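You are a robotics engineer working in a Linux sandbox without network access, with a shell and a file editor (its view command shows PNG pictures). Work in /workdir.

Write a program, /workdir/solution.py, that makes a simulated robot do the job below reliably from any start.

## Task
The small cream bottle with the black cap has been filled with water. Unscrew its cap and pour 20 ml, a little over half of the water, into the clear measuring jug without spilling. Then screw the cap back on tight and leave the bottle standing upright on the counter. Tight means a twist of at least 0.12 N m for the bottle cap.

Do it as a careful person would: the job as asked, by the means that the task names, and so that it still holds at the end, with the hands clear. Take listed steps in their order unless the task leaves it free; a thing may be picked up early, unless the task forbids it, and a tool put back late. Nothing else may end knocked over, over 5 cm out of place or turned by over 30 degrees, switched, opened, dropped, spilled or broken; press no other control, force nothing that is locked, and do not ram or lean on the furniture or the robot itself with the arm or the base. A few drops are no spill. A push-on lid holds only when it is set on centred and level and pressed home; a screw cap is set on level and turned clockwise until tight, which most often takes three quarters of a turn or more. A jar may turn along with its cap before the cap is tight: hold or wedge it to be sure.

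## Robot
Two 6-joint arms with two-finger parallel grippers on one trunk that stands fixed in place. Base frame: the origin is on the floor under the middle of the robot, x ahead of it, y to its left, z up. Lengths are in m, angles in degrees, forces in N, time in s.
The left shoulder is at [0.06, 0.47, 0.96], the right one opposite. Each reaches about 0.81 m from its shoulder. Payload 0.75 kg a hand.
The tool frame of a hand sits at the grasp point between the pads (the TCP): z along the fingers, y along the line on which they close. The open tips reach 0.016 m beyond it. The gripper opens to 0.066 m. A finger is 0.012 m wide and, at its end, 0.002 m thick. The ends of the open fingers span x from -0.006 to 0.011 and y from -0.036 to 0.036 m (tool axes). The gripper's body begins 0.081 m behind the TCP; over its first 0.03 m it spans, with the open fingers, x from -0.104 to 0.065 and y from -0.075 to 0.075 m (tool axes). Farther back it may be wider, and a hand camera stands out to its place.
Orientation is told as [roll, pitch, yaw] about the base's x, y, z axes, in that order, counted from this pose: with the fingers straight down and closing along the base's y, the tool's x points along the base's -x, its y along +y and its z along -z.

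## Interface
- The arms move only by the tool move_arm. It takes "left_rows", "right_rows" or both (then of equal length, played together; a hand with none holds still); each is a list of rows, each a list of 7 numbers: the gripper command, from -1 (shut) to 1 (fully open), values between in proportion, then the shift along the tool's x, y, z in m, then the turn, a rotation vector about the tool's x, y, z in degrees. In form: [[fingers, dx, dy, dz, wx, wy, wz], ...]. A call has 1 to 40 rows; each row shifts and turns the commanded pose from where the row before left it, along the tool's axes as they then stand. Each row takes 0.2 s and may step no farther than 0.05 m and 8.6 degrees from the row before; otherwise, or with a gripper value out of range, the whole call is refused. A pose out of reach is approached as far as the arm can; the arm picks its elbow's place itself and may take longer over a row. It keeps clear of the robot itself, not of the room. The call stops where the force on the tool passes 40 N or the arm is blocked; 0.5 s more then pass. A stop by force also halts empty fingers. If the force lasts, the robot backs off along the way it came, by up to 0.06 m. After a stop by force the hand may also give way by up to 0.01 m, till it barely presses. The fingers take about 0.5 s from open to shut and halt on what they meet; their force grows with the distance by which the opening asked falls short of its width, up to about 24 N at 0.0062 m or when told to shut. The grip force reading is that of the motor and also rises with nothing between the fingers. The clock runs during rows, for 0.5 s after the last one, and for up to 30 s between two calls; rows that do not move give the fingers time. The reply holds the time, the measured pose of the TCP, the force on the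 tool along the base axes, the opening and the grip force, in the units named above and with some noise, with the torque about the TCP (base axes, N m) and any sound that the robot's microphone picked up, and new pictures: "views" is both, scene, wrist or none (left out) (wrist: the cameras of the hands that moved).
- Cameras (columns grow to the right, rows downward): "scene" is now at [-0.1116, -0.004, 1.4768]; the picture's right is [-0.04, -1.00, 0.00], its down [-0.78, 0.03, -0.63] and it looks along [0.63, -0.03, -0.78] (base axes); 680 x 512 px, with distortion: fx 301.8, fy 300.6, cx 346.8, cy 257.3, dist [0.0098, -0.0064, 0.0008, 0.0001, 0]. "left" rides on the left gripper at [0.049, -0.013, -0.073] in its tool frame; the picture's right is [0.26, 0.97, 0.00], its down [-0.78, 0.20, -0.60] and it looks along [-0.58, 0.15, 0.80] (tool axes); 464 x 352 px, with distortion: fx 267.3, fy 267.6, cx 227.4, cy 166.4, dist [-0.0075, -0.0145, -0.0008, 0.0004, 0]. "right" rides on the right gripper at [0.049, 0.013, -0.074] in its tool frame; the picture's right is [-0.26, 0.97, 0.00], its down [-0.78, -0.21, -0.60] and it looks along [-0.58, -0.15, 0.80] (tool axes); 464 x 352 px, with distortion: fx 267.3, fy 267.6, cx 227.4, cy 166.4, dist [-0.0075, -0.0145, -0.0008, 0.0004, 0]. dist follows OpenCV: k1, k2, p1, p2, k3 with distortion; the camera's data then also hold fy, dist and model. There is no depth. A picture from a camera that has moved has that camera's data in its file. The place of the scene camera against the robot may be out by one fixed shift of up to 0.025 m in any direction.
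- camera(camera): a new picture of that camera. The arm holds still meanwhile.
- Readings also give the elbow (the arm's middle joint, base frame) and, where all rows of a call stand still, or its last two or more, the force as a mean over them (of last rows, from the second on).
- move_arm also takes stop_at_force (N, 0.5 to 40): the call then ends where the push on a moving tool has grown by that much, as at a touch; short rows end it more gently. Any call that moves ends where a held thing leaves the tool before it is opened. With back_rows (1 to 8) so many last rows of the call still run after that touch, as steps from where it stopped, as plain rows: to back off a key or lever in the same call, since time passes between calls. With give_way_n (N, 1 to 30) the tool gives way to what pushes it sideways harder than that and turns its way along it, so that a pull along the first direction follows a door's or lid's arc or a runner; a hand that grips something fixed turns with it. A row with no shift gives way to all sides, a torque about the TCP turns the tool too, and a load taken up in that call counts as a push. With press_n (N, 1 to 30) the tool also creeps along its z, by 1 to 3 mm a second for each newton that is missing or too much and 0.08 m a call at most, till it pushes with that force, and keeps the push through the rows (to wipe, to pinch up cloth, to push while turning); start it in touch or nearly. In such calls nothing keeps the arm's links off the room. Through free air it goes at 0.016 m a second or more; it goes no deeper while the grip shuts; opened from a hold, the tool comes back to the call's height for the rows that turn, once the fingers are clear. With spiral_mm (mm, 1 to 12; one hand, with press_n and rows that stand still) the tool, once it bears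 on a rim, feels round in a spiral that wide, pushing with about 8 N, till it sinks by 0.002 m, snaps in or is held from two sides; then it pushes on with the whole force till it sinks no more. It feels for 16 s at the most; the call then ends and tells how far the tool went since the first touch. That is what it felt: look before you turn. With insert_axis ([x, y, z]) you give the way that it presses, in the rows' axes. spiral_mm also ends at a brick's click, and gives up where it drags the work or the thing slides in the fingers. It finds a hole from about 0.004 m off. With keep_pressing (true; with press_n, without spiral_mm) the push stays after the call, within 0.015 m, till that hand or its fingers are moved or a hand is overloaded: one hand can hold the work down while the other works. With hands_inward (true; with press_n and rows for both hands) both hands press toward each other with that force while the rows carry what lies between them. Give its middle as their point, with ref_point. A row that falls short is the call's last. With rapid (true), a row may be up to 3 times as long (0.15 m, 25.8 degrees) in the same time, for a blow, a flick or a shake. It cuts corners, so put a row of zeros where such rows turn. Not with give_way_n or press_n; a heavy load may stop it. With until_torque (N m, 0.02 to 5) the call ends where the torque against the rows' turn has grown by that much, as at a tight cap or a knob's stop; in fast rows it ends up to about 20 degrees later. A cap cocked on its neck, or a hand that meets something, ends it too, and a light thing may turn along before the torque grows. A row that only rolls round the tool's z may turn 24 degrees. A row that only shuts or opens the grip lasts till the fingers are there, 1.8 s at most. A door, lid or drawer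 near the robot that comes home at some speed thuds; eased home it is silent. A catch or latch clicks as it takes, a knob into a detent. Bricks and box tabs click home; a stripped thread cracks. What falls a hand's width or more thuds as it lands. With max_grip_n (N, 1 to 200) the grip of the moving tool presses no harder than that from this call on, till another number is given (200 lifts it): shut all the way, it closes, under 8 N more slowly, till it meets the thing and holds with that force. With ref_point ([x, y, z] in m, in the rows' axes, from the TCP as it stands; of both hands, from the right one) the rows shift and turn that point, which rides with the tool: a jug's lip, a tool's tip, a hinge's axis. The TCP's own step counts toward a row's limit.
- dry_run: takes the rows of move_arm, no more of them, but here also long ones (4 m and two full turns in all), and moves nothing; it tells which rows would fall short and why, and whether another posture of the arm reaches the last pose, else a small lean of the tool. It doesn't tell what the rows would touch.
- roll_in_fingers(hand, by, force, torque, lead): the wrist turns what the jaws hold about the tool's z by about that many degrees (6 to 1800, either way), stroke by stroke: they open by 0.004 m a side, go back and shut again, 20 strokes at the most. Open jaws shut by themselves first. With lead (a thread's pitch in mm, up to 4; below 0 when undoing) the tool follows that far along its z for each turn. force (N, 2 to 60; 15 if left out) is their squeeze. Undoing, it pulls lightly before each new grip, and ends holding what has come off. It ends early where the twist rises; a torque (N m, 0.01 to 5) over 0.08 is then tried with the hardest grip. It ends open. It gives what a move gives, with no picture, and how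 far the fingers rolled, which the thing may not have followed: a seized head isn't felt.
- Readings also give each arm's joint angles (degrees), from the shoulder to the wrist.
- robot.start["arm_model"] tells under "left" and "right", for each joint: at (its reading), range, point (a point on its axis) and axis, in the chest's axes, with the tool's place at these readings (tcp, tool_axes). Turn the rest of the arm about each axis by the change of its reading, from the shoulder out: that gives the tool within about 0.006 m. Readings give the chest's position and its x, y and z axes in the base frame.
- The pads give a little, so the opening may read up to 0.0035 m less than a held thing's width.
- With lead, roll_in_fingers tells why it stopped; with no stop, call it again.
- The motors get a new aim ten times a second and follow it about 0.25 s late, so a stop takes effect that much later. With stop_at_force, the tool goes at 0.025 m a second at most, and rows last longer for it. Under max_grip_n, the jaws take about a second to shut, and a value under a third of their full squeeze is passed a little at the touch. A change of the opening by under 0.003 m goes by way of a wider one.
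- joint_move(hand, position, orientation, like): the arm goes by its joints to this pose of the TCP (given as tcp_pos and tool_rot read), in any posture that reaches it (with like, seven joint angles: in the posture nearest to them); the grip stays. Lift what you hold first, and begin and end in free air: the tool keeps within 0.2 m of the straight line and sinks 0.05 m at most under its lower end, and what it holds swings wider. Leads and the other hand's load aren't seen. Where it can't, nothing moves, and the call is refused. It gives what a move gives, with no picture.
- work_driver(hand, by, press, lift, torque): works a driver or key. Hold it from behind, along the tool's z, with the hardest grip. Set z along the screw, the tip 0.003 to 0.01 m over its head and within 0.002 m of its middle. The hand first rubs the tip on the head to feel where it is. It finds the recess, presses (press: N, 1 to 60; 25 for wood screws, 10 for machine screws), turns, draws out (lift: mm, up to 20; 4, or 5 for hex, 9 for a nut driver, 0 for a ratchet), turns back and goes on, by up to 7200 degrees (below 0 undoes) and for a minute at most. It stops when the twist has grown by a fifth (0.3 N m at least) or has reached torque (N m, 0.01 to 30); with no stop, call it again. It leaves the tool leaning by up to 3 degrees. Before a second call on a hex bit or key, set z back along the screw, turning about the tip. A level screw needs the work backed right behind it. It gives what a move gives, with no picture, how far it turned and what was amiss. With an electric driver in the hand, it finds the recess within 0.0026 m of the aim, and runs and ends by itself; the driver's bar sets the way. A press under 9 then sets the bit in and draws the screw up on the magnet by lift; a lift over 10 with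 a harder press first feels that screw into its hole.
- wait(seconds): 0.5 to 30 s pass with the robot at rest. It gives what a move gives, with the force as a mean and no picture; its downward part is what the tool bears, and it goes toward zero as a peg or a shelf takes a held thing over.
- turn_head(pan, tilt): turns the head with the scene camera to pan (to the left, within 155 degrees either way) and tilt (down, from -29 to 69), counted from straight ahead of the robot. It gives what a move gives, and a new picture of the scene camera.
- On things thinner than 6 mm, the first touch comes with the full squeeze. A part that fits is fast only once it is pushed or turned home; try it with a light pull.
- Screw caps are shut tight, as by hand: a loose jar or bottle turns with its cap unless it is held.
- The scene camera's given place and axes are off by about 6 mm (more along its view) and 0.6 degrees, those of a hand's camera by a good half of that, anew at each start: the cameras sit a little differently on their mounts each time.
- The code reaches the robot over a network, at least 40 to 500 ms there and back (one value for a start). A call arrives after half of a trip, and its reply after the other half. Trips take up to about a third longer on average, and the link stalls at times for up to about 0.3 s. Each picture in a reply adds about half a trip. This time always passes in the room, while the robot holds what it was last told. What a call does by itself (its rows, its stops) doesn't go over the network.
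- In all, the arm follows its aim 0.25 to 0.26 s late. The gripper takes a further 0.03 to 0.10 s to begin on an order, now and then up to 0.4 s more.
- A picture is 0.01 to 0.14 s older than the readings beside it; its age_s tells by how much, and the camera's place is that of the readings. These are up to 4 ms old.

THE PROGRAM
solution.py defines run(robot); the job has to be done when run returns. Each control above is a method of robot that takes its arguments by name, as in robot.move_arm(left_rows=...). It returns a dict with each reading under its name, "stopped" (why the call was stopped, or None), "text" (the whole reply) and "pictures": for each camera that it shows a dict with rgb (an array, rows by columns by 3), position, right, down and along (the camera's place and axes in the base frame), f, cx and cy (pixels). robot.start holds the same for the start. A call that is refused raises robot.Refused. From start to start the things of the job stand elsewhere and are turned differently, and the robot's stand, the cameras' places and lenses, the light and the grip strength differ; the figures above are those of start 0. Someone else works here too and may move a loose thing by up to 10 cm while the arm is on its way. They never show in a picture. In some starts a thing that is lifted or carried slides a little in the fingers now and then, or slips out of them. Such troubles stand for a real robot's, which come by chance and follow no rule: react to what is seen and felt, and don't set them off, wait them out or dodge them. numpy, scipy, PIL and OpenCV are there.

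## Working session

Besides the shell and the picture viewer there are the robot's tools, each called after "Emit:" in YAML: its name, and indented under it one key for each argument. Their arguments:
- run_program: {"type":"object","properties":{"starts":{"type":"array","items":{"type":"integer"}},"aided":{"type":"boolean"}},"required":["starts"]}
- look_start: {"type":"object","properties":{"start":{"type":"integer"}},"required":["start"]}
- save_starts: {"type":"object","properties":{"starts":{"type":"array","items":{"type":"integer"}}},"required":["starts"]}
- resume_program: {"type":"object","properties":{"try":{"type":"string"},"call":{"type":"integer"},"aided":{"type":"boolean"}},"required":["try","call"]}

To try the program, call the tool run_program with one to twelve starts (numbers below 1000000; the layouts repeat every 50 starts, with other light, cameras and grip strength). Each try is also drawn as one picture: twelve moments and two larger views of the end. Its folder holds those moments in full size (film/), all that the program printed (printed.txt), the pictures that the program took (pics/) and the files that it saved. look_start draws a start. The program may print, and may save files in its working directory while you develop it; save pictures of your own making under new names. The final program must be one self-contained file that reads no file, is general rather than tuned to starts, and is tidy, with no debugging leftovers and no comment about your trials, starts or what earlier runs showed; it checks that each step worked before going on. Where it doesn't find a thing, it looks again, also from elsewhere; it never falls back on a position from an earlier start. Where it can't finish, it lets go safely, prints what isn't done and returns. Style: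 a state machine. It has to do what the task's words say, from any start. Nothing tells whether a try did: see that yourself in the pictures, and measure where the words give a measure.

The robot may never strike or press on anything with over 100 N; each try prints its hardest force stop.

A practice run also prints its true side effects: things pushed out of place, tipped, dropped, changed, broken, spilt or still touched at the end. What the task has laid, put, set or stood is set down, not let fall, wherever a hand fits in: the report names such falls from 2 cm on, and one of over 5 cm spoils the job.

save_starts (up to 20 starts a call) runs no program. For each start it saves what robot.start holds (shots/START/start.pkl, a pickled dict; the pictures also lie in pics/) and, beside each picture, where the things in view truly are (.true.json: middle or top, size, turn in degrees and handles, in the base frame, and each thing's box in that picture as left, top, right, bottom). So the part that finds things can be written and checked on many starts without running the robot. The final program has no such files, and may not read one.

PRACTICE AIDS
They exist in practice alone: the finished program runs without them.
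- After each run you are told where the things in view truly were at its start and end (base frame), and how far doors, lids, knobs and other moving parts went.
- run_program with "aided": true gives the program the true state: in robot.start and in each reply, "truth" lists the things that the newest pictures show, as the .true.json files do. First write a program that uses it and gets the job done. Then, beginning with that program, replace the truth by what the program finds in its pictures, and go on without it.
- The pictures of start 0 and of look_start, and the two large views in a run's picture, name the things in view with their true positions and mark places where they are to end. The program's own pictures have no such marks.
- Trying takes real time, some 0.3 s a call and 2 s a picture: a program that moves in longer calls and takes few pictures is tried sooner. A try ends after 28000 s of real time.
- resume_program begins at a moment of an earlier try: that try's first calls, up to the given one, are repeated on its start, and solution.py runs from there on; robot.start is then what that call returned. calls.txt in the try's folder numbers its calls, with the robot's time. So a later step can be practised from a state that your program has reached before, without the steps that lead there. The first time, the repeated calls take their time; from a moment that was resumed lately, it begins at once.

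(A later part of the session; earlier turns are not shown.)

```bash
cd /workdir && ls && wc -l solution.py && sed -n '1,200p' solution.py
```

```text
__pycache__
build.py
dev.py
exp.py
faults.py
full.py
knock.py
loosen.py
pics
py
runs
shots
solution.py
spill.py
src
start0
tmp
tools_l.py
tools_m.py
1406 solution.py
"""Open the small bottle, pour 20 ml into the jug, screw the cap on tight and stand the bottle on the counter.

The left hand lifts the bottle by its cap and hands the body to the right hand, whose camera then reads the
water's level through the gap in the label. The left hand turns and keeps the cap while the right one pours.
"""

from collections import Counter
from itertools import product

import cv2
import numpy as np
from scipy.ndimage import gaussian_filter1d, map_coordinates
from scipy.optimize import minimize
from scipy.spatial.transform import Rotation

X, Y, Z = np.eye(3)
FINGERS_DOWN = np.diag([-1.0, 1.0, -1.0])


def unit(v):
    return v / np.linalg.norm(v, axis=-1, keepdims=True)


def turn(vector):
    """Rotation matrix of a rotation vector in degrees."""
    return cv2.Rodrigues(np.radians(np.asarray(vector, float)))[0]


def turn_vector(matrix):
    return Rotation.from_matrix(matrix).as_rotvec(degrees=True)


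def angle_between(a, b):
    return np.degrees(np.arctan2(np.linalg.norm(np.cross(a, b)), np.dot(a, b)))


def swing(a, b):
    """The shortest rotation that takes direction a to direction b."""
    axis = np.cross(a, b)
    size = np.linalg.norm(axis)
    return turn(axis / size * angle_between(a, b)) if size > 1e-9 else np.eye(3)


class Pose:
    """A rigid transform; `@` applies it to another pose or to points."""

    def __init__(self, p=(0, 0, 0), R=np.eye(3)):
        self.p, self.R = np.array(p, float), np.array(R, float)

    def __matmul__(self, other):
        if isinstance(other, Pose):
            return Pose(self.p + self.R @ other.p, self.R @ other.R)
        return np.asarray(other) @ self.R.T + self.p

    @property
    def inv(self):
        return Pose(-self.R.T @ self.p, self.R.T)

    @property
    def axis(self):
        return self.R[:, 2]

    def shifted(self, by):
        return Pose(self.p + by, self.R)

    def toward(self, other, part):
        spin = turn_vector(self.R.T @ other.R)
        return Pose(self.p + part * (other.p - self.p), self.R @ turn(part * spin))


class Kinematics:
    """Forward and inverse kinematics of one arm, from the robot's own arm model."""

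    JOINTS = [0, 1, 3, 4, 5, 6]

    def __init__(self, model, chest):
        def pick(key):
            return np.array(model[key], float)[self.JOINTS]

        self.zero, self.limits = pick("at"), pick("range")
        self.points, self.axes = chest @ pick("point"), unit(pick("axis") @ chest.R.T)
        tool_axes = Rotation.from_matrix(np.array(model["tool_axes"]).T).as_matrix()
        self.tool = chest @ Pose(model["tcp"], tool_axes)
        self.shoulder = self.points[1]
        self.clockwise = np.sign(self.axes[5] @ self.tool.axis)

    def solve(self, joints):
        """The tool's pose and the Jacobian (m and rad per rad) at these joint angles."""
        chain, points, axes = Pose(), [], []
        for point, axis, angle in zip(self.points, self.axes, joints - self.zero):
            points.append(chain @ point)
            axes.append(chain.R @ axis)
            R = turn(axis * angle)
            chain = chain @ Pose(point - R @ point, R)
        tool = chain @ self.tool
        return tool, np.hstack([np.cross(axes, tool.p - np.array(points)), axes]).T

    def forward(self, joints):
        return self.solve(joints)[0]

    def inverse(self, pose, seed, slack=0.001):
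        """Joint angles near the seed that give this pose, or None if it is out of reach."""
        joints = np.array(seed, float)
        weight = np.array([1, 1, 1, 0.2, 0.2, 0.2])
        for _ in range(60):
            tool, jacobian = self.solve(joints)
            error = weight * np.r_[pose.p - tool.p, np.radians(turn_vector(pose.R @ tool.R.T))]
            if np.linalg.norm(error) < 2e-5:
                break
            J = weight[:, None] * jacobian
            step = np.degrees(np.linalg.solve(J.T @ J + 2e-5 * np.eye(6), J.T @ error))
            joints = np.clip(joints + step * min(1, 20 / np.abs(step).max()), *self.limits.T)
        return joints if np.linalg.norm(error) < slack else None

    def clear_of_limits(self, joints):
        return joints is not None and np.abs(joints - self.limits.T).min() > 4


WRIST_TO_TCP = 0.2


class Setback(Exception):
    """A step did not work."""


class Arm:
    """One arm: keeps track of the commanded pose and turns goals into rows."""

    # How readily each joint is used for a fine correction (degrees).
    NIMBLE = np.array([2.0, 0.25, 0.6, 2.0, 2.0, 4.0])
    # Friction is greater upward than downward, so a joint rests a little off its band's middle.
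    EASE = np.array([0.0, 0.25, 0.1, 0.0, 0.0, 0.0])

    def __init__(self, job, side):
        self.job, self.side = job, side
        start = job.reading
        chest = Pose(start["chest position"], np.array(start["chest axes"]).T)
        self.kin = Kinematics(start["arm_model"][side], chest)
        self.aim = self.pose
        self.grip, self.mount_share = 1.0, 0.4
        self.sag = np.array([0.0, -0.4, 0.0, 0.0, 0.0, 0.0])
        self.raised = self.facing(self.kin.shoulder + [0.22, 0, 0.19], 0)
        self.parking = self.facing(self.kin.shoulder + [0.42, 0, 0.17], 88)
        self.given_mount = self.mount = self.pose.inv @ View(start["pictures"][side]).pose

    def read(self, name):
        return np.array(self.job.reading[f"{self.side}_{name}"], float)

    @property
    def pose(self):
        R = Rotation.from_euler("xyz", self.read("tool_rot"), degrees=True).as_matrix()
        return Pose(self.read("tcp_pos"), R @ FINGERS_DOWN)

    @property
    def joints(self):
        return self.read("joint angles")[Kinematics.JOINTS]

    @property
    def twist(self):
        """How far the last joint has rolled the tool clockwise."""
        return self.kin.clockwise * self.joints[5]

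    @property
    def gap(self):
        return float(self.read("finger_gap"))

    @property
    def holds(self):
        return self.grip == -1 and self.gap > 0.012

    def look(self):
        """A new picture of the hand's camera, placed in the tool frame."""
        view = View(self.job.call("camera", camera=self.side)["pictures"][self.side], self.mount)
        for finger in finger_solids(self.gap):
            view.hide(finger)
        return view

    def calibrate(self):
        """Find where the hand's camera really sits; the fingers have to be open and empty."""
        mount, share = calibrate_mount(self.look().picture, self.given_mount, self.gap)
        if share > self.mount_share:
            self.mount, self.mount_share = mount, share

    def facing(self, point, lean, yaw=0.0):
        """A tool pose that leans out from straight down, turned by yaw out of the arm's own plane."""
        out = point - self.kin.shoulder
        heading = np.degrees(np.arctan2(out[1], out[0])) + yaw
        return Pose(point, turn(heading * Z) @ turn(-lean * Y) @ FINGERS_DOWN)

    def reaches(self, pose):
        """Whether the arm takes this pose without being stretched out or at a joint's limit."""
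        stretch = np.linalg.norm(pose.p - WRIST_TO_TCP * pose.axis - self.kin.shoulder)
        return stretch < 0.58 and self.kin.clear_of_limits(self.posture(pose))

    def near(self, pose):
        """The joint angles for a pose near the present one."""
        joints = self.kin.inverse(pose, self.joints, 0.012)
        if joints is None:
            raise Setback(f"a pose is out of the {self.side} arm's reach")
        return joints
```

Emit:
run_program:
  starts: [55,53,78,112]
  aided: false

```text
start 55: the program ran to its end; ended at 584 s after 316 calls; force stops 0; side effects: none; picture: runs/047_start55/film.png
truly, at the start (base frame, m): shower gel bottle middle [0.496, 0.012, 0.845], turned -160.0 degrees; measuring jug middle [0.509, -0.359, 0.872], turned 88.0 degrees; bottle cap middle [0.496, 0.012, 0.886], turned -160.0 degrees
truly, at the end (base frame, m): shower gel bottle middle [0.451, 0.099, 0.845], turned 165.0 degrees; measuring jug middle [0.509, -0.359, 0.872], turned 88.0 degrees; cleaning cloth middle [0.736, -0.396, 0.818]; round tray middle [0.742, -0.395, 0.815], turned -90.0 degrees
Done; about 20 ml were poured.

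start 53: the program ran to its end; ended at 572 s after 318 calls; force stops 0; side effects: none; picture: runs/047_start53/film.png
truly, at the start (base frame, m): shower gel bottle middle [0.477, 0.129, 0.845], turned -114.0 degrees; measuring jug middle [0.36, -0.007, 0.872], turned 134.0 degrees; bottle cap middle [0.477, 0.129, 0.886], turned -114.0 degrees
truly, at the end (base frame, m): shower gel bottle middle [0.5, 0.164, 0.845], turned 169.0 degrees; measuring jug middle [0.36, -0.007, 0.872], turned 134.0 degrees; cleaning cloth middle [0.686, -0.245, 0.818]; round tray middle [0.692, -0.245, 0.815], turned -90.0 degrees
truly, parts that move: basin stopper slides from 0 (shut) to 13 (open) mm: 13 at the start, 13 to 13 on the way, 13 at the end
Done; about 20 ml were poured.

start 78: the program ran to its end; ended at 322 s after 149 calls; force stops 0; side effects: none; picture: runs/047_start78/film.png
truly, at the start (base frame, m): shower gel bottle middle [0.508, 0.092, 0.845], turned -67.0 degrees; measuring jug middle [0.46, -0.133, 0.872], turned -114.0 degrees; bottle cap middle [0.508, 0.092, 0.886], turned -67.0 degrees
truly, at the end (base frame, m): shower gel bottle middle [0.513, 0.099, 0.845], turned -67.0 degrees; measuring jug middle [0.46, -0.133, 0.872], turned -114.0 degrees; cleaning cloth middle [0.736, -0.296, 0.818]; round tray middle [0.742, -0.295, 0.815], turned -90.0 degrees
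Setback in hand_over: the right camera does not see the cap.
Setback in hand_over: the right camera does not see the cap.
Setback in hand_over: the right camera does not see the cap.
Setback in hand_over: the right hand missed its grip.
Setback in hand_over: the right camera does not see the cap.
Not done: pouring 20 ml, screwing the cap on tight.

start 112: the program ran to its end; ended at 609 s after 303 calls; force stops 0; side effects: none; picture: runs/047_start112/film.png
truly, at the start (base frame, m): shower gel bottle middle [0.433, 0.075, 0.845], turned -89.0 degrees; measuring jug middle [0.287, -0.108, 0.872], turned -37.0 degrees; bottle cap middle [0.433, 0.075, 0.886], turned -89.0 degrees
truly, at the end (base frame, m): shower gel bottle middle [0.392, 0.081, 0.845], turned 155.0 degrees; measuring jug middle [0.287, -0.108, 0.872], turned -37.0 degrees; cleaning cloth middle [0.636, -0.295, 0.818]; round tray middle [0.642, -0.295, 0.815], turned -90.0 degrees
truly, parts that move: basin stopper slides from 0 (shut) to 13 (open) mm: 13 at the start, 13 to 13 on the way, 13 at the end
Done; about 20 ml were poured.
```

```bash
cd /workdir && sed -n '200,620p' solution.py
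```

```text
        return joints

    def posture(self, pose):
        """The elbow-up joint angles for a pose, with the forearm near its plane, or None."""
        wrist = pose.p - WRIST_TO_TCP * pose.axis - self.kin.shoulder
        heading = np.degrees(np.arctan2(wrist[1], wrist[0]))
        sign, lean = self.kin.axes[0, 2], angle_between(pose.axis, -Z)
        roll = turn_vector(self.facing(pose.p, lean).R.T @ pose.R)[2]
        for seed_roll in (roll, -roll):
            joints = self.kin.inverse(pose, [sign * heading, 10, 90, 0, 80 - 1.2 * lean, -sign * seed_roll])
            if joints is not None and abs(joints[3]) < 80:
                return joints
        return None

    def play(self, poses, **options):
        rows, before = [], self.near(self.pose)
        for pose in poses:
            step = self.aim.inv @ pose
            rows.append([self.grip, *step.p.tolist(), *turn_vector(step.R).tolist()])
            self.aim = pose
        for i in range(0, len(rows), 40):
            reply = self.job.call("move_arm", **{self.side + "_rows": rows[i:i + 40]}, **options)
            if reply["stopped"]:
                self.aim = self.pose
                if "until_torque" in options and "torque" in reply["stopped"]:
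                    return reply
                raise Setback(f"the {self.side} arm was stopped: {reply['stopped']}")
            if "out of reach" in reply["text"]:
                self.jump(self.pose)
                raise Setback(f"the {self.side} arm fell short of its goal")
        self.learn_sag(before)
        return reply

    def jump(self, goal):
        """Go to a pose by the robot's own joint move, which can pass the wrist's straight position."""
        joints = self.posture(goal)
        if joints is None:
            raise Setback(f"a pose is out of the {self.side} arm's reach")
        angles = Rotation.from_matrix(goal.R @ FINGERS_DOWN).as_euler("xyz", degrees=True)
        reply = self.job.call("joint_move", hand=self.side, position=goal.p.tolist(), orientation=angles.tolist(),
                              like=np.insert(joints, 2, 0).tolist())
        self.aim = self.pose if reply["stopped"] else goal
        if reply["stopped"]:
            raise Setback(f"the {self.side} arm was stopped: {reply['stopped']}")

    def follow(self, path, step, spin, **options):
        """Move along path(0..1), easing in and out, in rows of at most this step and spin."""
        samples = [path(part) for part in np.linspace(0, 1, 13)]
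        moves = [a.inv @ b for a, b in zip(samples, samples[1:])]
        need = 12 * max(max(np.linalg.norm(m.p) / step, np.linalg.norm(turn_vector(m.R)) / spin) for m in moves)
        count = int(np.ceil(need)) + (3 if need > 2 else 1)
        speed = np.minimum(np.minimum(np.arange(count), np.arange(count)[::-1]) + 1, 3)
        poses = [path(part) for part in np.cumsum(speed) / speed.sum()]
        return self.play(poses + poses[-1:], **options)

    def line(self, goal, step=0.02, spin=6, **options):
        start = self.aim
        return self.follow(lambda part: start.toward(goal, part), step, spin, **options)

    def shift(self, by, step=0.012):
        """Move in a straight line by as much of this shift as the joints allow."""
        for part in np.linspace(1, 0.2, 5):
            goal = self.aim.shifted(part * by)
            if self.kin.clear_of_limits(self.kin.inverse(goal, self.joints)):
                self.line(goal, step)
                break

    def back_off(self, distance, step=0.012):
        self.shift(-distance * self.aim.axis, step)

    def sweep(self, goal, step=0.04, spin=7.5, **options):
        """Go to a far pose by even motion of all joints."""
        first, last = self.near(self.aim), self.posture(goal)
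        if last is None:
            raise Setback(f"a pose is out of the {self.side} arm's reach")
        if first[4] * last[4] < 0:
            return self.jump(goal)
        last = last + self.sag
        return self.follow(lambda part: self.kin.forward(first + part * (last - first)), step, spin, **options)

    @property
    def friction(self):
        """By how many degrees each joint trails its command."""
        stretch = np.linalg.norm((self.pose.p - self.kin.shoulder)[:2])
        return np.array([0.14, np.interp(stretch, [0.33, 0.6], [0.85, 1.2]), 0.42, 0.14, 0.18, 0.15])

    def learn_sag(self, before):
        """Update the steady part of the gap between command and joint, after a free move."""
        now, aimed = (self.kin.inverse(pose, self.joints) for pose in (self.pose, self.aim))
        if now is not None and aimed is not None:
            lead, moved, friction = aimed - now, now - before, self.friction
            self.sag = np.where(np.abs(moved) > 0.3, lead - np.sign(moved) * friction,
                                np.clip(self.sag, lead - friction, lead + friction))

    def nudge(self, goal, fine=False):
        """One correction toward a near goal, leading each joint by its friction."""
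        now = self.near(self.pose)
        if fine:
            tool, jacobian = self.kin.solve(now)
            weight = 1 / np.r_[[0.0005] * 3, [np.radians(0.8)] * 3]
            J = weight[:, None] * jacobian * np.radians(self.NIMBLE)
            error = weight * np.r_[goal.p - tool.p, np.radians(turn_vector(goal.R @ tool.R.T))]
            change = self.NIMBLE * np.linalg.solve(J.T @ J + np.eye(6), J.T @ error)
        else:
            change = self.near(goal) - now
        moving = np.abs(change) > [0.03, 0.2, 0.12, 0.08, 0.08, 0.3]
        self.line(self.kin.forward(now + self.sag + moving * (change + np.sign(change) * self.friction)), 0.01)

    def rest(self):
        """Command the pose that the arm has, so that it does not creep."""
        self.line(self.kin.forward(self.near(self.pose) + self.sag + self.EASE))

    def settle(self, goal, within=0.001, tries=8):
        """Bring the measured pose to a near goal."""
        for _ in range(tries):
            miss = self.pose.inv @ goal
            off, askew = np.linalg.norm(miss.p), np.linalg.norm(turn_vector(miss.R))
            if off < within and askew < 1.2:
                break
            self.nudge(goal, fine=off < 0.003 and askew < 1.2)
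        self.rest()

    def go(self, goal, within=0.002, step=0.015):
        """Move in a straight line to a goal for the measured pose."""
        if np.linalg.norm(goal.p - self.pose.p) > 0.02:
            self.line(self.kin.forward(self.near(goal) + self.sag), step)
        self.settle(goal, within)

    def roll_to(self, twist, spin=16, advance=0.0, **options):
        """Turn the last joint, and advance along the tool meanwhile."""
        start, by = self.aim, twist - self.kin.clockwise * self.near(self.aim)[5]
        return self.follow(lambda part: start @ Pose(part * advance * Z, turn(part * by * Z)), 0.01, spin, **options)

    def fingers(self, opening, **options):
        """Set the opening in m; 0 grips with the full force."""
        self.grip = min(1.0, 2 * opening / 0.066 - 1)
        return self.play([self.aim] * 2, **options)


class View:
    """A picture together with the pose of its camera in some frame."""

    def __init__(self, picture, pose=None):
        self.picture = picture
        self.rgb = np.asarray(picture["rgb"], np.float32)
        self.gray = self.rgb.mean(axis=2)
        self.focal = np.array([picture["f"], picture.get("fy", picture["f"])])
        self.centre = np.array([picture["cx"], picture["cy"]])
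        self.dist = np.array(picture.get("dist", np.zeros(5)), float)
        axes = np.column_stack([picture["right"], picture["down"], picture["along"]])
        self.free = np.ones(self.gray.shape, np.uint8)
        self.pose = pose or Pose(picture["position"], Rotation.from_matrix(axes).as_matrix())

    def distort(self, x, y):
        k1, k2, p1, p2, k3 = self.dist
        r2 = np.minimum(x * x + y * y, 3.0)
        radial = 1 + r2 * (k1 + r2 * (k2 + r2 * k3))
        return np.stack([x * radial + 2 * p1 * x * y + p2 * (r2 + 2 * x * x),
                         y * radial + 2 * p2 * x * y + p1 * (r2 + 2 * y * y)], axis=-1)

    def project(self, points):
        seen = self.pose.inv @ points
        depth = np.maximum(seen[..., 2], 1e-3)
        return self.distort(seen[..., 0] / depth, seen[..., 1] / depth) * self.focal + self.centre

    def ray(self, pixels):
        wanted = (np.asarray(pixels, float) - self.centre) / self.focal
        flat = wanted
        for _ in range(4):
            flat = flat + wanted - self.distort(flat[..., 0], flat[..., 1])
        return unit(np.concatenate([flat, np.ones_like(flat[..., :1])], axis=-1)) @ self.pose.R.T

    def at_height(self, pixels, height):
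        ray = self.ray(pixels)
        return self.pose.p + ray * (height - self.pose.p[2]) / ray[..., 2:]

    def shows(self, pixels, margin=2):
        size = np.array(self.gray.shape[::-1])
        within = np.all((pixels >= margin) & (pixels <= size - 1 - margin), axis=-1)
        column, row = np.moveaxis(np.clip(pixels, 0, size - 1).round().astype(int), -1, 0)
        return within & (self.free[row, column] > 0)

    def hide(self, points, margin=2):
        """Mark the convex solid spanned by these points as blocking the view."""
        corners = cv2.convexHull(np.clip(self.project(points), -5000, 5000).round().astype(np.int32))
        cv2.fillConvexPoly(self.free, corners, 0)
        cv2.polylines(self.free, [corners], True, 0, 2 * margin)

    def sample(self, pixels, image=None):
        image = self.gray if image is None else image
        return map_coordinates(image, [pixels[..., 1], pixels[..., 0]], order=1, mode="nearest")

    def colours(self, pixels):
        return np.stack([self.sample(pixels, self.rgb[..., channel]) for channel in range(3)], axis=-1)


class Outline:
    """Points on the edge of a dark shape, with the edge's direction and the way outward."""

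    def __init__(self, points, along, outward):
        self.points = points
        self.along = np.broadcast_to(along, points.shape)
        self.outward = np.broadcast_to(outward, points.shape)

    @staticmethod
    def join(parts):
        return Outline(*(np.vstack([getattr(part, key) for part in parts])
                         for key in ("points", "along", "outward")))

    def only(self, keep):
        return Outline(self.points[keep], self.along[keep], self.outward[keep])

    def in_picture(self, view, pose):
        """Pixels of the points and the picture's outward normals there."""
        pixels = view.project(pose @ self.points)
        along = unit(view.project(pose @ (self.points + 1e-4 * self.along)) - pixels + 1e-12)
        outward = view.project(pose @ (self.points + 1e-4 * self.outward)) - pixels
        normals = along[:, ::-1] * [1, -1]
        return pixels, normals * np.sign(np.sum(normals * outward, axis=1, keepdims=True))


def find_edges(view, pixels, normals, reach):
    """Offset along each normal, and height, of the clearest step from dark to bright."""
    steps = np.arange(-reach - 2, reach + 2.01, 0.25)
    line = pixels[:, None] + steps[:, None] * normals[:, None]
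    aside = (normals[:, ::-1] * [1, -1])[:, None]
    profile = sum(view.sample(line + k * aside) for k in (-1, 0, 1)) / 3
    rise, steps = profile[:, 8:] - profile[:, :-8], steps[4:-4]
    merit = rise / np.sqrt(profile[:, :-8] + 20) * np.exp(-0.25 * (steps / reach) ** 2)
    best = merit[:, 4:-4].argmax(axis=1) + 4
    window = best[:, None] + np.arange(-4, 5)
    near = np.take_along_axis(rise, window, axis=1)
    height = near.max(axis=1)
    weight = np.maximum(near - 0.7 * height[:, None], 0) + 1e-9
    return np.sum(weight * steps[window], axis=1) / weight.sum(axis=1), height


def nudged(pose, change):
    return pose @ Pose(change[:3], turn(change[3:]))


def fit_outline(view, shape, pose, spread, reaches=(5, 4, 3, 2, 2), prior=None):
    """Fit a shape's pose to the picture's edges.

    shape(view, pose) gives the Outline; spread tells how far the pose may lie from the prior
    (m and degrees, in the shape's axes). Gives the pose and the share of the outline found.
    """
    prior, spread = prior or pose, np.array(spread, float)
    nudges = np.diag([1e-5] * 3 + [1e-2] * 3)
    share = 0.0
    for reach in reaches:
        outline = shape(view, pose)
        pixels, normals = outline.in_picture(view, pose)
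        shown = view.shows(pixels)
        if shown.sum() < 8:
            return pose, 0.0
        points, pixels, normals = outline.points[shown], pixels[shown], normals[shown]
        offsets, heights = find_edges(view, pixels, normals, reach)
        J = np.stack([np.sum((view.project(nudged(pose, n) @ points) - pixels) * normals, axis=1)
                      / n.max() for n in nudges], axis=1) * spread
        back = pose.inv @ prior
        home = np.r_[back.p, turn_vector(back.R)] / spread
        trust = np.clip((heights - 4) / 12, 0, 1)
        change = np.zeros(6)
        for scale in np.linspace(reach / 2, reach / 5, 6):
            weight = trust / (1 + ((offsets - J @ change) / scale) ** 2) ** 2 / scale ** 2
            change = np.linalg.solve(J.T @ (weight[:, None] * J) + np.eye(6),
                                     J.T @ (weight * offsets) + home)
        share = np.mean((np.abs(offsets - J @ change) < 0.8) & (heights > 8))
        pose = nudged(pose, change * spread)
    return pose, share


def best_shift(view, outline, pose, shifts):
    """Of these shifts of the pose, the one at which the outline is darkest inside against outside."""
    _, normals = outline.in_picture(view, pose)
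    pixels = view.project((pose @ outline.points)[None] + shifts[:, None])
    light = np.log(cv2.GaussianBlur(view.gray, (0, 0), 1.0) + 15)
    contrast = view.sample(pixels + 2 * normals, light) - view.sample(pixels - 2 * normals, light)
    score = np.sum(np.clip(contrast, -0.5, 0.5) * view.shows(pixels), axis=1)
    return pose.shifted(shifts[score.argmax()])


def grid(*ranges):
    """All points within +-extent at the given step, for each (extent, step)."""
    axes = [np.arange(-round(extent / step), round(extent / step) + 1) * step for extent, step in ranges]
    return np.stack(np.meshgrid(*axes, indexing="ij"), axis=-1).reshape(-1, len(ranges))


# Straight edges of a finger as the hand's camera sees them, in mm: x, distance behind the
# pad's face and z of both ends, then the way outward.
FINGER_EDGES = [((9.8, 4.89, 9.0), (16.7, 19.36, -25.0), (1, 0, 0)),
                ((-1.96, 0.23, 13.0), (-17.47, 4.51, -30.0), (-1, -1, 0)),
                ((4.5, 0.07, 15.21), (-1.0, 0.0, 14.98), (0, -1, 1))]
HAND_CORNERS = [(0.065, 0, -0.081), (0.03, 0.075, -0.081), (0.03, -0.075, -0.081)]


def finger_outline(gap):
    parts = []
    for side in (-1, 1):
        for (first, last, outward), count in zip(FINGER_EDGES, (20, 26, 8)):
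            flip = np.array([1, side, 1])
            points = np.linspace(first, last, count) / 1000 + [0, gap / 2, 0]
            parts.append(Outline(points * flip, unit(points[-1] - points[0]) * flip, outward * flip))
    return Outline.join(parts)


def finger_solids(gap):
    """Corner points of both fingers in the tool frame."""
    corners = np.array([(8.8, 0, 15.4), (8.8, 2.8, 14), (-1.6, 0, 15), (19.8, 25.7, -40), (-24.7, 6.5, -50),
                        (15, 45, -40), (-24.7, 45, -50)]) / 1000 + [0, gap / 2, 0]
    return [corners * [1, side, 1] for side in (-1, 1)]


def calibrate_mount(picture, mount, gap):
    """The camera's true pose in the tool frame, from where it sees its own fingers."""
    view, outline = View(picture, Pose()), finger_outline(gap)
    outline = Outline(mount.inv @ outline.points, outline.along @ mount.R, outline.outward @ mount.R)
    shift = best_shift(view, outline, Pose(), grid((0.008, 0.0008), (0.008, 0.0008), (0.014, 0.002)))
    shift, share = fit_outline(view, lambda *_: outline, shift, [0.002, 0.002, 0.004, 0.2, 0.2, 0.3], prior=Pose())
    return mount @ shift.inv, share


def circles(profile, count=48):
    """Points on circles about the z axis, one circle for each (radius, height) in mm."""
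    angle = np.linspace(0, 2 * np.pi, count, endpoint=False)
    return np.vstack([np.column_stack([r * np.cos(angle), r * np.sin(angle), np.full(count, z)])
                      for r, z in profile]) / 1000


def hull_outline(view, pose, points, count=90):
    """The silhouette of the convex solid spanned by these points."""
    pixels = view.project(pose @ points)
    corners = cv2.convexHull(pixels.astype(np.float32), returnPoints=False).ravel()
    corners = np.append(corners, corners[0])
    length = np.r_[0, np.cumsum(np.linalg.norm(np.diff(pixels[corners], axis=0), axis=1) + 1e-6)]
    at = np.interp(np.linspace(0, length[-1], count, endpoint=False), length, np.arange(len(length)))
    first, last = points[corners[at.astype(int)]], points[corners[at.astype(int) + 1]]
    edge = first + (at % 1)[:, None] * (last - first)
    return Outline(edge, unit(last - first), unit(edge - points.mean(axis=0)))


def outside(view, pose, outline, solid, margin=1.5):
    """The part of an outline that is not in front of, or behind, this convex solid."""
    hull = cv2.convexHull(view.project(pose @ solid).astype(np.float32))
    depth = [cv2.pointPolygonTest(hull, tuple(pixel), True) for pixel in view.project(pose @ outline.points)]
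    return outline.only(np.array(depth) < -margin)


def hole_outline(view, pose, radius, heights, count=40):
    """The edge of the hole through a flat ring."""
    rims = circles([(radius, z) for z in heights], count).reshape(2, count, 3)
    eye = pose.inv @ view.pose.p
    radial = unit(rims[0] * [1, 1, 0])
    near_side = radial @ unit(eye * [1, 1, 0]) > 0
    points = np.where((near_side == (eye[2] > rims[0, 0, 2]))[:, None], rims[1], rims[0])
    return Outline(points, np.cross(Z, radial), -radial)


# The cap, and the dark ring on the bottle's neck, from the middle of the shut cap's top.
CAP = circles([(10.9, 0), (11.7, -0.5), (12, -1.6), (12, -14.75), (11.7, -15.15)])
RING = circles([(11.6, -20.6), (12, -19.9), (12, -19.35), (11.6, -18.65)])
BODY = circles([(15.5, -93), (15.5, -32)])
CAP_HEIGHT, BOTTLE_HEIGHT, BOTTLE_RADIUS, BORE = 0.015, 0.093, 0.0155, 0.014
MIDDLE_TO_TOP = Pose(CAP_HEIGHT / 2 * Z)
CLEAR_LEVEL = 0.11


def stands(cap):
    return cap.axis[2] > 0.7


def levelled(cap):
    """The cap's pose with its bottle standing plumb, or lying flat."""
    return Pose(cap.p) if stands(cap) else Pose(cap.p, swing(Z, unit(cap.axis * [1, 1, 0])))


def cap_outline(view, pose):
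    return hull_outline(view, pose, CAP)


def ring_outline(view, pose):
    return Outline.join([hull_outline(view, pose, RING, 60), hole_outline(view, pose, 8.7, (-20.2, -19.0))])


def head_outline(view, pose):
    """Cap and ring as one dark shape, as they look from above or from afar."""
    return hull_outline(view, pose, np.vstack([CAP, RING]))


def shut_outline(view, pose):
    """The cap on its bottle, with the ring under it, as they look from the side."""
    return Outline.join([outside(view, pose, cap_outline(view, pose), RING),
                         outside(view, pose, ring_outline(view, pose), CAP)])


def behind(shape, *solids):
    """The shape without the parts that these solids, given in its own frame, cover."""
    def uncovered(view, pose):
        outline = shape(view, pose)
        for solid in solids:
            outline = outside(view, pose, outline, solid, 2.5)
        return outline
    return uncovered


def best_fit(fits):
    return max(fits, key=lambda fit: fit[1])


def track(view, shape, pose, reach, tilt=3.0):
    """Fit a shape that lies within reach of this pose; gives its pose and the share of it found."""
    step, depths = max(0.001, reach / 25), round(reach / 0.01)
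    shifts = grid((reach, step), (reach, step), (0, 1)) @ view.pose.R.T
    spread = [max(reach, 0.003)] * 3 + [tilt, tilt, 0.01]
    fits = []
    for depth in 0.007 * np.arange(-depths, depths + 1):
        first = pose.shifted(depth * unit(pose.p - view.pose.p))
        first = best_shift(view, shape(view, first), first, shifts)
        fits.append(fit_outline(view, shape, first, spread, (4, 3, 3, 2, 2)))
    return best_fit(fits)
```

```bash
cd /workdir && sed -n '620,1010p' solution.py
```

```text
    return best_fit(fits)


def wall(view, pose, angles, heights, radius, slope=0.0):
    """Pixels of the bottle's wall: a row for each height over its foot, a column for each bearing."""
    angle, height = np.meshgrid(np.radians(angles), heights)
    height = height + slope * radius * np.sin(angle - angle.mean())
    points = np.stack([radius * np.cos(angle), radius * np.sin(angle), height - BOTTLE_HEIGHT], axis=-1)
    return view.project(pose @ points)


def bearing(pose, point):
    """The angle round the pose's z axis at which a point lies."""
    x, y, _ = pose.inv @ point
    return np.degrees(np.arctan2(y, x))


def find_window(looks):
    """The bearing of the gap in the yellowish label, from (view, bottle's pose) all round."""
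    angles = np.array([bearing(pose, view.pose.p) + np.arange(-45, 46, 5) for view, pose in looks])
    colours = np.array([view.colours(wall(view, pose, seen, np.linspace(0.02, 0.05, 16), BOTTLE_RADIUS)) + 5
                        for (view, pose), seen in zip(looks, angles)])
    yellowness = np.median(np.log(colours[..., 0] / colours[..., 2]), axis=1)
    greyness = yellowness.max(axis=0) - yellowness
    grey = np.clip(greyness / np.maximum(greyness.max(axis=0), 0.03), 0.3, 0.7) - 0.5
    centres = np.arange(0, 360, 3)
    nearness = np.cos(np.radians(angles.ravel() - centres[:, None]))
    return centres[(np.clip(4 * (nearness - 0.35), -1, 1) @ grey.ravel()).argmax()]


def water_solid(level):
    return circles([(1000 * BORE, -90), (1000 * BORE, 1000 * (level - BOTTLE_HEIGHT) + 1)])


def find_level(view, pose, lowest, highest):
    """The water's height over the bottle's foot, and how clearly it shows.

    The surface meets the wall in a straight bright line, with the water brighter and bluer than the air.
    """
    angles = bearing(pose, view.pose.p) + np.linspace(-42, 42, 25)
    heights = np.arange(highest + 0.004, lowest - 0.004, -0.0002)
    strips = np.log(10 + np.array([view.colours(wall(view, pose, angles, heights, BORE, slope))
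                                   for slope in np.linspace(-0.16, 0.16, 17)]))
    light, blue = strips.mean(axis=-1), strips[..., 2] - strips[..., :2].mean(axis=-1)
    line = -np.roll(gaussian_filter1d(light, 2.5, axis=1, order=2), -3, axis=1)
    marks = 5 * gaussian_filter1d(light, 2, axis=1, order=1) + 15 * (gaussian_filter1d(blue, 4, axis=1, order=1) + line)
    score = np.sort(marks, axis=2)[:, 20:-20, 3:11].mean(axis=2).max(axis=0)
    return heights[20 + score.argmax()], score.max()


def fit_open_bottle(view, place, level, reach):
    """Fit the ring of the bottle in the right hand; its lean shows only once the water has left it free."""
    shape = behind(ring_outline, water_solid(level))
    leans = (-0.02,) if level > 0.05 else (-0.09, -0.03, 0.03)
    return best_fit(track(view, shape, Pose(place, swing(Z, [-1, 0, lean])), reach, 2) for lean in leans)


COUNTER = 0.80
JUG_HEIGHT = 0.145
JUG_FOOT = 0.040


class Plan:
    """A picture laid out on a level plane over the counter, as seen from above."""

    STEP = 0.002

    def __init__(self, view, height):
        x, y = np.meshgrid(np.arange(0.1, 0.74, self.STEP), np.arange(-0.6, 0.62, self.STEP), indexing="ij")
        self.points = np.stack([x, y, np.full_like(x, height)], axis=-1)
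        pixels = view.project(self.points)
        self.shown = view.shows(pixels, 6)
        self.rgb = cv2.remap(view.rgb, pixels.astype(np.float32), None, cv2.INTER_CUBIC,
                             borderMode=cv2.BORDER_REPLICATE).clip(0)
        self.light = np.log(self.rgb.mean(axis=2) + 10)

    def around(self, image, radius, count):
        """For each place, the image's values at so many points on a circle round it."""
        angles = np.linspace(0, 2 * np.pi, count, endpoint=False)
        moves = radius / self.STEP * np.column_stack([np.cos(angles), np.sin(angles)])
        return np.array([cv2.warpAffine(image, np.array([[1, 0, -dy], [0, 1, -dx]]), image.shape[::-1],
                                        borderMode=cv2.BORDER_REPLICATE) for dx, dy in moves])

    def peaks(self, score, least, count):
        """The best places, at least 3 cm apart, with their scores."""
        score, found = np.where(self.shown, score, -np.inf), []
        while len(found) < count and score.max() > least:
            place = self.points[np.unravel_index(score.argmax(), score.shape)]
            found.append((place, score.max()))
            score[np.linalg.norm(self.points - place, axis=-1) < 0.03] = -np.inf
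        return found


def find_jug(view, last):
    """The middle of the thin dark circle in the jug's foot and its apparent radius, or None.

    Water blurs the circle, so a weaker match will do at the place where it was last seen.
    """
    plan = Plan(view, COUNTER)
    grey = cv2.GaussianBlur(np.log((plan.rgb[..., 2] + 10) / (plan.rgb[..., 0] + 10)), (0, 0), 1.5)
    step = plan.around(grey, JUG_FOOT + 0.004, 24) - plan.around(grey, JUG_FOOT + 0.022, 24)
    greyer = np.sort(np.clip(step, -0.1, 0.1), axis=0)[12:].mean(axis=0) / 0.1
    lines = []
    for radius in JUG_FOOT * np.array([0.985, 1.015, 1.045]):
        inner, line, outer = (plan.around(plan.light, radius + dr, 36) for dr in (-0.005, 0, 0.005))
        lines.append(np.clip(np.minimum(inner, outer) - line, -0.02, 0.04).mean(axis=0) / 0.04)
    score = np.max(lines, axis=0) + 0.5 * greyer
    if last is not None:
        moved = np.linalg.norm(plan.points - last, axis=-1)
        score += np.interp(moved, [0.01, 0.014, 0.12, 0.15], [0.28, 0.05, 0.05, -0.1])
    found = plan.peaks(score, 0.95, 1)
    if not found:
        return None
    if last is not None and np.linalg.norm(found[0][0] - last) < 0.012:
        return last, JUG_FOOT
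    rim, light = circles([(1000, 0)], 90), np.log(view.gray + 10)

    def paleness(circle):
        inner, line, outer = (view.sample(view.project(np.r_[circle[:2], COUNTER] + (circle[2] + dr) * rim), light)
                              for dr in (-0.004, 0, 0.004))
        return np.clip(line - (inner + outer) / 2, -0.15, 0.05).mean()

    first = np.r_[found[0][0][:2], JUG_FOOT]
    circle = minimize(paleness, first, method="Nelder-Mead",
                      options={"initial_simplex": first + 0.0015 * np.eye(4, 3), "xatol": 1e-5}).x
    return np.r_[circle[:2], COUNTER], circle[2]


def find_caps(view, height):
    """The middles of small black spots at this height, the clearest first, with their scores."""
    plan = Plan(view, height)
    light = cv2.GaussianBlur(plan.light, (0, 0), 1.0)
    inside = np.maximum(plan.around(light, 0.007, 8).mean(axis=0), light)
    outside = np.sort(plan.around(light, 0.022, 12), axis=0)[2:7].mean(axis=0)
    return plan.peaks(outside - inside, 0.3, 24)


def find_ring(view, near):
    """The middle of the open bottle's dark ring, at the height of this point and near it, or None."""
    plan = Plan(view, near[2])
    inner, line, outer = (plan.around(plan.light, radius, 16) for radius in (0.005, 0.0103, 0.0155))
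    score = np.clip(np.minimum(inner, outer) - line, -0.1, 0.15).mean(axis=0) / 0.15
    found = plan.peaks(score * (np.linalg.norm(plan.points - near, axis=-1) < 0.075), 0.8, 1)
    return found[0][0] if found else None


def counter_colour(view):
    """The commonest colour of the counter within the arms' reach."""
    points = np.c_[grid((0.12, 0.01), (0.3, 0.01)) + [0.42, 0.05], np.full(25 * 61, COUNTER)]
    pixels = view.project(points)
    return np.median(view.colours(pixels[view.shows(pixels)]), axis=0)


def bare_share(view, points, counter):
    """How many of these points of the counter have its colour."""
    odd = np.log((view.colours(view.project(points)) + 10) / (counter + 10))
    return np.mean((np.abs(odd.mean(axis=1)) < 0.45) & (np.ptp(odd, axis=1) < 0.2))


def find_standing_bottle(view):
    """The pose of a black cap over a foot that has bare counter round it, or None."""
    counter, found = counter_colour(view), [(0.5, None)]
    for middle, score in find_caps(view, COUNTER + BOTTLE_HEIGHT - CAP_HEIGHT / 2):
        cap = Pose(middle) @ MIDDLE_TO_TOP
        bare = bare_share(view, cap @ circles([(32, -93), (45, -93)], 24), counter)
        cap = best_shift(view, head_outline(view, cap), cap, grid((0.016, 0.002), (0.016, 0.002), (0, 1)))
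        cap, share = fit_outline(view, head_outline, cap, [0.005, 0.005, 0.001, 0.1, 0.1, 0.1], (2, 2))
        found.append((score * bare * share ** 2, Pose(cap.p)))
    return max(found, key=lambda item: item[0])[1]


def find_fallen_bottle(view):
    """The pose of a black cap at the end of a greyish body that lies on bare counter, or None."""
    counter, found = counter_colour(view), [(0.09, None)]
    blue = np.log((view.rgb[..., 2] + 10) / (view.rgb[..., 0] + 10))
    body = grid((0, 1), (0.008, 0.004), (0.028, 0.004)) - 0.058 * Z
    sides = np.vstack([body + 0.034 * Y, body - 0.034 * Y, body - 0.068 * Z])
    for middle, score in find_caps(view, COUNTER + BOTTLE_RADIUS):
        for heading in range(0, 360, 6):
            cap = Pose(middle, turn(heading * Z) @ turn(90 * Y)) @ MIDDLE_TO_TOP
            inside, beside = (view.sample(view.project(cap @ points), blue).mean() for points in (body, sides))
            found.append((np.sqrt(score) * (inside - beside) * bare_share(view, cap @ sides, counter) ** 2, cap))
    return max(found, key=lambda item: item[0])[1]


def find_cap_near(view, guess):
    """The cap as a hand's camera sees it near this pose and at its height, or None."""
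    found = [(0.7, None)]
    for middle, _ in find_caps(view, (guess @ MIDDLE_TO_TOP.inv).p[2])[:4]:
        cap, share = track(view, head_outline, Pose(middle, guess.R) @ MIDDLE_TO_TOP, 0.02)
        if np.linalg.norm(middle - guess.p) < 0.16 and abs(cap.p[2] - guess.p[2]) < 0.035:
            found.append((share, cap))
    return max(found, key=lambda item: item[0])[1]


WANTED_ML = 20.0
ML_PER_M = 1e6 * np.pi * BORE ** 2
# Tilts of the right hand in degrees, and about how much more runs out for each further degree.
BRIM_TILT, FIRST_TILT, TILT_STEP, LAST_TILT = 62.0, 79.0, 4.5, 105.0
ML_PER_DEGREE = 1.6
# The twist to reach in N m: what is asked, with a margin for the reading's noise and friction.
TIGHT_TWIST = 0.12 + 0.15
# The left wrist rolls this many degrees to either side.
STROKE = 165
# Where the cap is held for both hands, the left hand's yaw there, and where the right one grips.
HAND_OVER = np.array([0.285, 0.185, 1.125])
SIDE_BY_SIDE = -50
BODY_GRIP = np.array([0, 0, -0.053])
# For carrying, the left fingers reach this much past the cap, over the ring on the neck.
CARRY_DEPTH = 0.006
CARRY_HEIGHT, POUR_HEIGHT = COUNTER + 0.275, COUNTER + 0.245
HEAD_POSES = [(0, 50), (-25, 52), (20, 52), (-10, 64), (0, 38), (-45, 45), (40, 45)]
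TRIES, MOST_SETBACKS = 4, 40


class Job:
    """What is known of the job, and its states; each state's method returns the name of the next.

    `closure` tells how the cap sits: shut (as found), loose, open (off, in the left hand),
    tight, or bare (given up).
    """

    def __init__(self, robot):
        self.robot, self.reading = robot, dict(robot.start)
        self.left, self.right = Arm(self, "left"), Arm(self, "right")
        self.closure, self.standing, self.pour_done = "shut", True, False
        self.tries = Counter()
        # Where the jug's foot is and where the cap was found, and errors in seeing and reaching them.
        self.jug = self.found = None
        self.head_error, self.hand_error = 0.0, np.zeros(3)
        # The cap's pose in each tool's frame, and the left tool's lean from the bottle's axis.
        self.cap_in_hand = self.bottle_in_hand = self.lean = None
        # The poses of the cap, and of the left and right tools, when the bottle is opened.
        self.cap = self.seat = self.hold = self.held_at = None
        # The water's level at first and now, and what has been poured.
        self.full, self.level, self.poured = None, 0.061, 0.0
        # The deepest tilt so far, and how much deeper the next one is to be.
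        self.tilt, self.deeper = FIRST_TILT - TILT_STEP, TILT_STEP

    def call(self, name, **arguments):
        try:
            reply = getattr(self.robot, name)(**arguments)
        except self.robot.Refused as refusal:
            raise Setback(f"{name} was refused: {refusal}") from refusal
        self.reading.update(reply)
        return reply

    # Looking

    def scene(self, pan, tilt):
        view = View(self.call("turn_head", pan=pan, tilt=tilt)["pictures"]["scene"])
        view.pose = view.pose.shifted(self.head_error * Z)
        return view

    def see_jug(self, head_poses):
        """Look for the jug; the known size of its foot also tells the head camera's true height."""
        for pan, tilt in head_poses:
            view = self.scene(pan, tilt)
            found = find_jug(view, self.jug)
            if found:
                foot = view.pose.p + (found[0] - view.pose.p) * JUG_FOOT / found[1]
                self.head_error += COUNTER - foot[2]
                self.jug = np.r_[foot[:2], COUNTER]
                return True
        return False

    def see_cap(self, cap, reach, least=0.42, pivots=(0,)):
        """Where the left camera sees the cap on the bottle, given where it should be."""
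        view, tool = self.left.look(), self.left.pose
        cap, shape = tool.inv @ cap, ring_outline if self.closure == "bare" else head_outline
        pose, share = best_fit(track(view, shape, Pose(cap.p, turn(-pivot * Y) @ cap.R), reach) for pivot in pivots)
        if share < least:
            raise Setback("the cap is not where it should be")
        return tool @ pose

    def look_closer(self, guess):
        """The cap's pose as the left camera sees it from above this guess; None if it is not there."""
        hand, style = self.left, self.choose_style(Pose(guess.p))
        if style is None:
            return None
        hand.sweep(self.cap_grasp(Pose(guess.p), *style) @ Pose([0.05, 0, -0.11]))
        view = hand.look()
        view.pose = hand.pose @ hand.mount
        cap = find_cap_near(view, guess)
        if cap is None:
            hand.sweep(hand.raised)
        return cap

    def see_held_cap(self):
        """Note where the cap lies in the left fingers, in which it may slide, or pivot if they lean."""
        tool, pivots = self.left.pose, (0, 20, 40) if self.lean else (0,)
        if not self.left.holds:
            raise Setback("the cap has slipped from the fingers")
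        self.cap_in_hand = tool.inv @ self.see_cap(tool @ self.cap_in_hand, 0.006, 0.3, pivots)
        if self.lean:
            self.lean = angle_between(self.cap_in_hand.axis, -Z)

    def see_neck(self, neck, reach):
        """Where the left camera sees the open bottle, as the pose that its cap has when shut."""
        view, tool = self.left.look(), self.left.pose
        if (self.cap_in_hand.inv @ tool.inv @ neck).p[2] < -0.015:
            self.cap_in_hand = track(view, cap_outline, self.cap_in_hand, reach / 3, 1.0)[0]
        view.hide(self.cap_in_hand @ CAP)
        pose, share = track(view, ring_outline, tool.inv @ neck, reach, 0.3)
        if share < 0.4:
            raise Setback("the bottle's neck is not where it should be")
        return tool @ pose

    def see_bottle(self):
        """Note where the open bottle lies in the right fingers and the water's level; tells if both show."""
        view = self.right.look()
        bounds = (0.054, 0.064) if self.full is None else (0.013, min(0.064, self.level + 0.004))
        for reach in (0.012, 0.002):
            pose, share = fit_open_bottle(view, self.bottle_in_hand.p, self.level, reach)
            if share > 0.5:
                self.bottle_in_hand = pose
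            level, clearness = find_level(view, self.bottle_in_hand, *bounds)
            if clearness > CLEAR_LEVEL:
                self.level = level
        if share > 0.5 and clearness > CLEAR_LEVEL:
            self.full = self.full or self.level
            return True
        return False

    def look_about(self, look, failure):
        """Repeat a look till it works, with the bottle in other places where glare or the arm spoils it."""
        if look():
            return
        over_jug = self.pouring_pose().p
        for aside in ((0, 0, 0.02), (0.03, 0.1, 0.02), (0, 0, 0.12), (0.03, -0.1, 0.02), self.hold.p - over_jug):
            pose = self.right.facing(over_jug + aside, 90)
            if self.right.reaches(pose):
                self.right.sweep(pose, 0.025)
                if look():
                    return
        raise Setback(failure)

    # Choosing poses

    def cap_grasp(self, cap, lean=0, yaw=0):
        """The left tool's pose for gripping the cap, leaning so far from the bottle's axis."""
        middle = (cap @ MIDDLE_TO_TOP.inv).p
        across = unit(np.cross(cap.axis, -self.left.facing(middle, 0, yaw).R[:, 0] if stands(cap) else -Z))
        along = np.column_stack([np.cross(cap.axis, across), across, -cap.axis])
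        return Pose(middle, along @ turn(-lean * Y)) @ Pose([0, 0, -0.009])

    def choose_style(self, cap):
        """The lean and yaw that reach the cap with least ado and keep the hand off the jug, or None."""
        hand = np.vstack([*finger_solids(0.05), HAND_CORNERS])

        def room(style):
            points = self.cap_grasp(cap, *style) @ hand
            low = points[points[:, 2] < COUNTER + JUG_HEIGHT + 0.02]
            return np.linalg.norm((low - self.jug)[:, :2], axis=1).min()

        if stands(cap):
            styles = [(0, -60), (0, 60), *product((0, 20, 30, 40, 50), (0, -20, 20, -40, 40))]
            styles.sort(key=lambda style: style[0] + abs(style[1]) / 5 + 1500 * max(0, 0.135 - room(style)))
        else:
            styles = [style for style in ((65, 0), (57, 0), (50, 0)) if room(style) > 0.11]
        for style in styles:
            grasp = self.cap_grasp(cap, *style)
            if self.left.reaches(grasp) and self.left.reaches(grasp.shifted(0.06 * Z)):
                return style
        return None

    def high_over(self, pose):
        """A pose of the left hand from which the bottle clears the jug, as near over this one as can be."""
        inward = unit((self.left.kin.shoulder - pose.p) * [1, 1, 0])
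        for pull in np.arange(0, 0.2, 0.02):
            high = Pose([*(pose.p + pull * inward)[:2], CARRY_HEIGHT], pose.R)
            if self.left.reaches(high):
                break
        return high

    def pouring_pose(self):
        """The right tool's pose, still upright, from which the tipped mouth comes over the jug's middle."""
        mouth = np.r_[(self.jug - self.hand_error)[:2], POUR_HEIGHT]
        tipped = turn(-90 * Z) @ self.bottle_in_hand.p * [0, 1, 1]
        for yaw in (0, 20, -20, 40, -40):
            pose = self.right.facing(mouth, 90, yaw)
            for _ in range(3):
                pose = self.right.facing(mouth - pose.R @ tipped, 90, yaw)
            if self.right.reaches(pose) and self.right.posture(pose)[2] < 168:
                return pose
        raise Setback("the jug is out of reach")

    def choose_spot(self):
        """A bare place on the counter, clear of the jug, as near as can be to where the bottle was found."""
        self.see_jug(HEAD_POSES[:2])
        view = self.scene(*HEAD_POSES[0])
```

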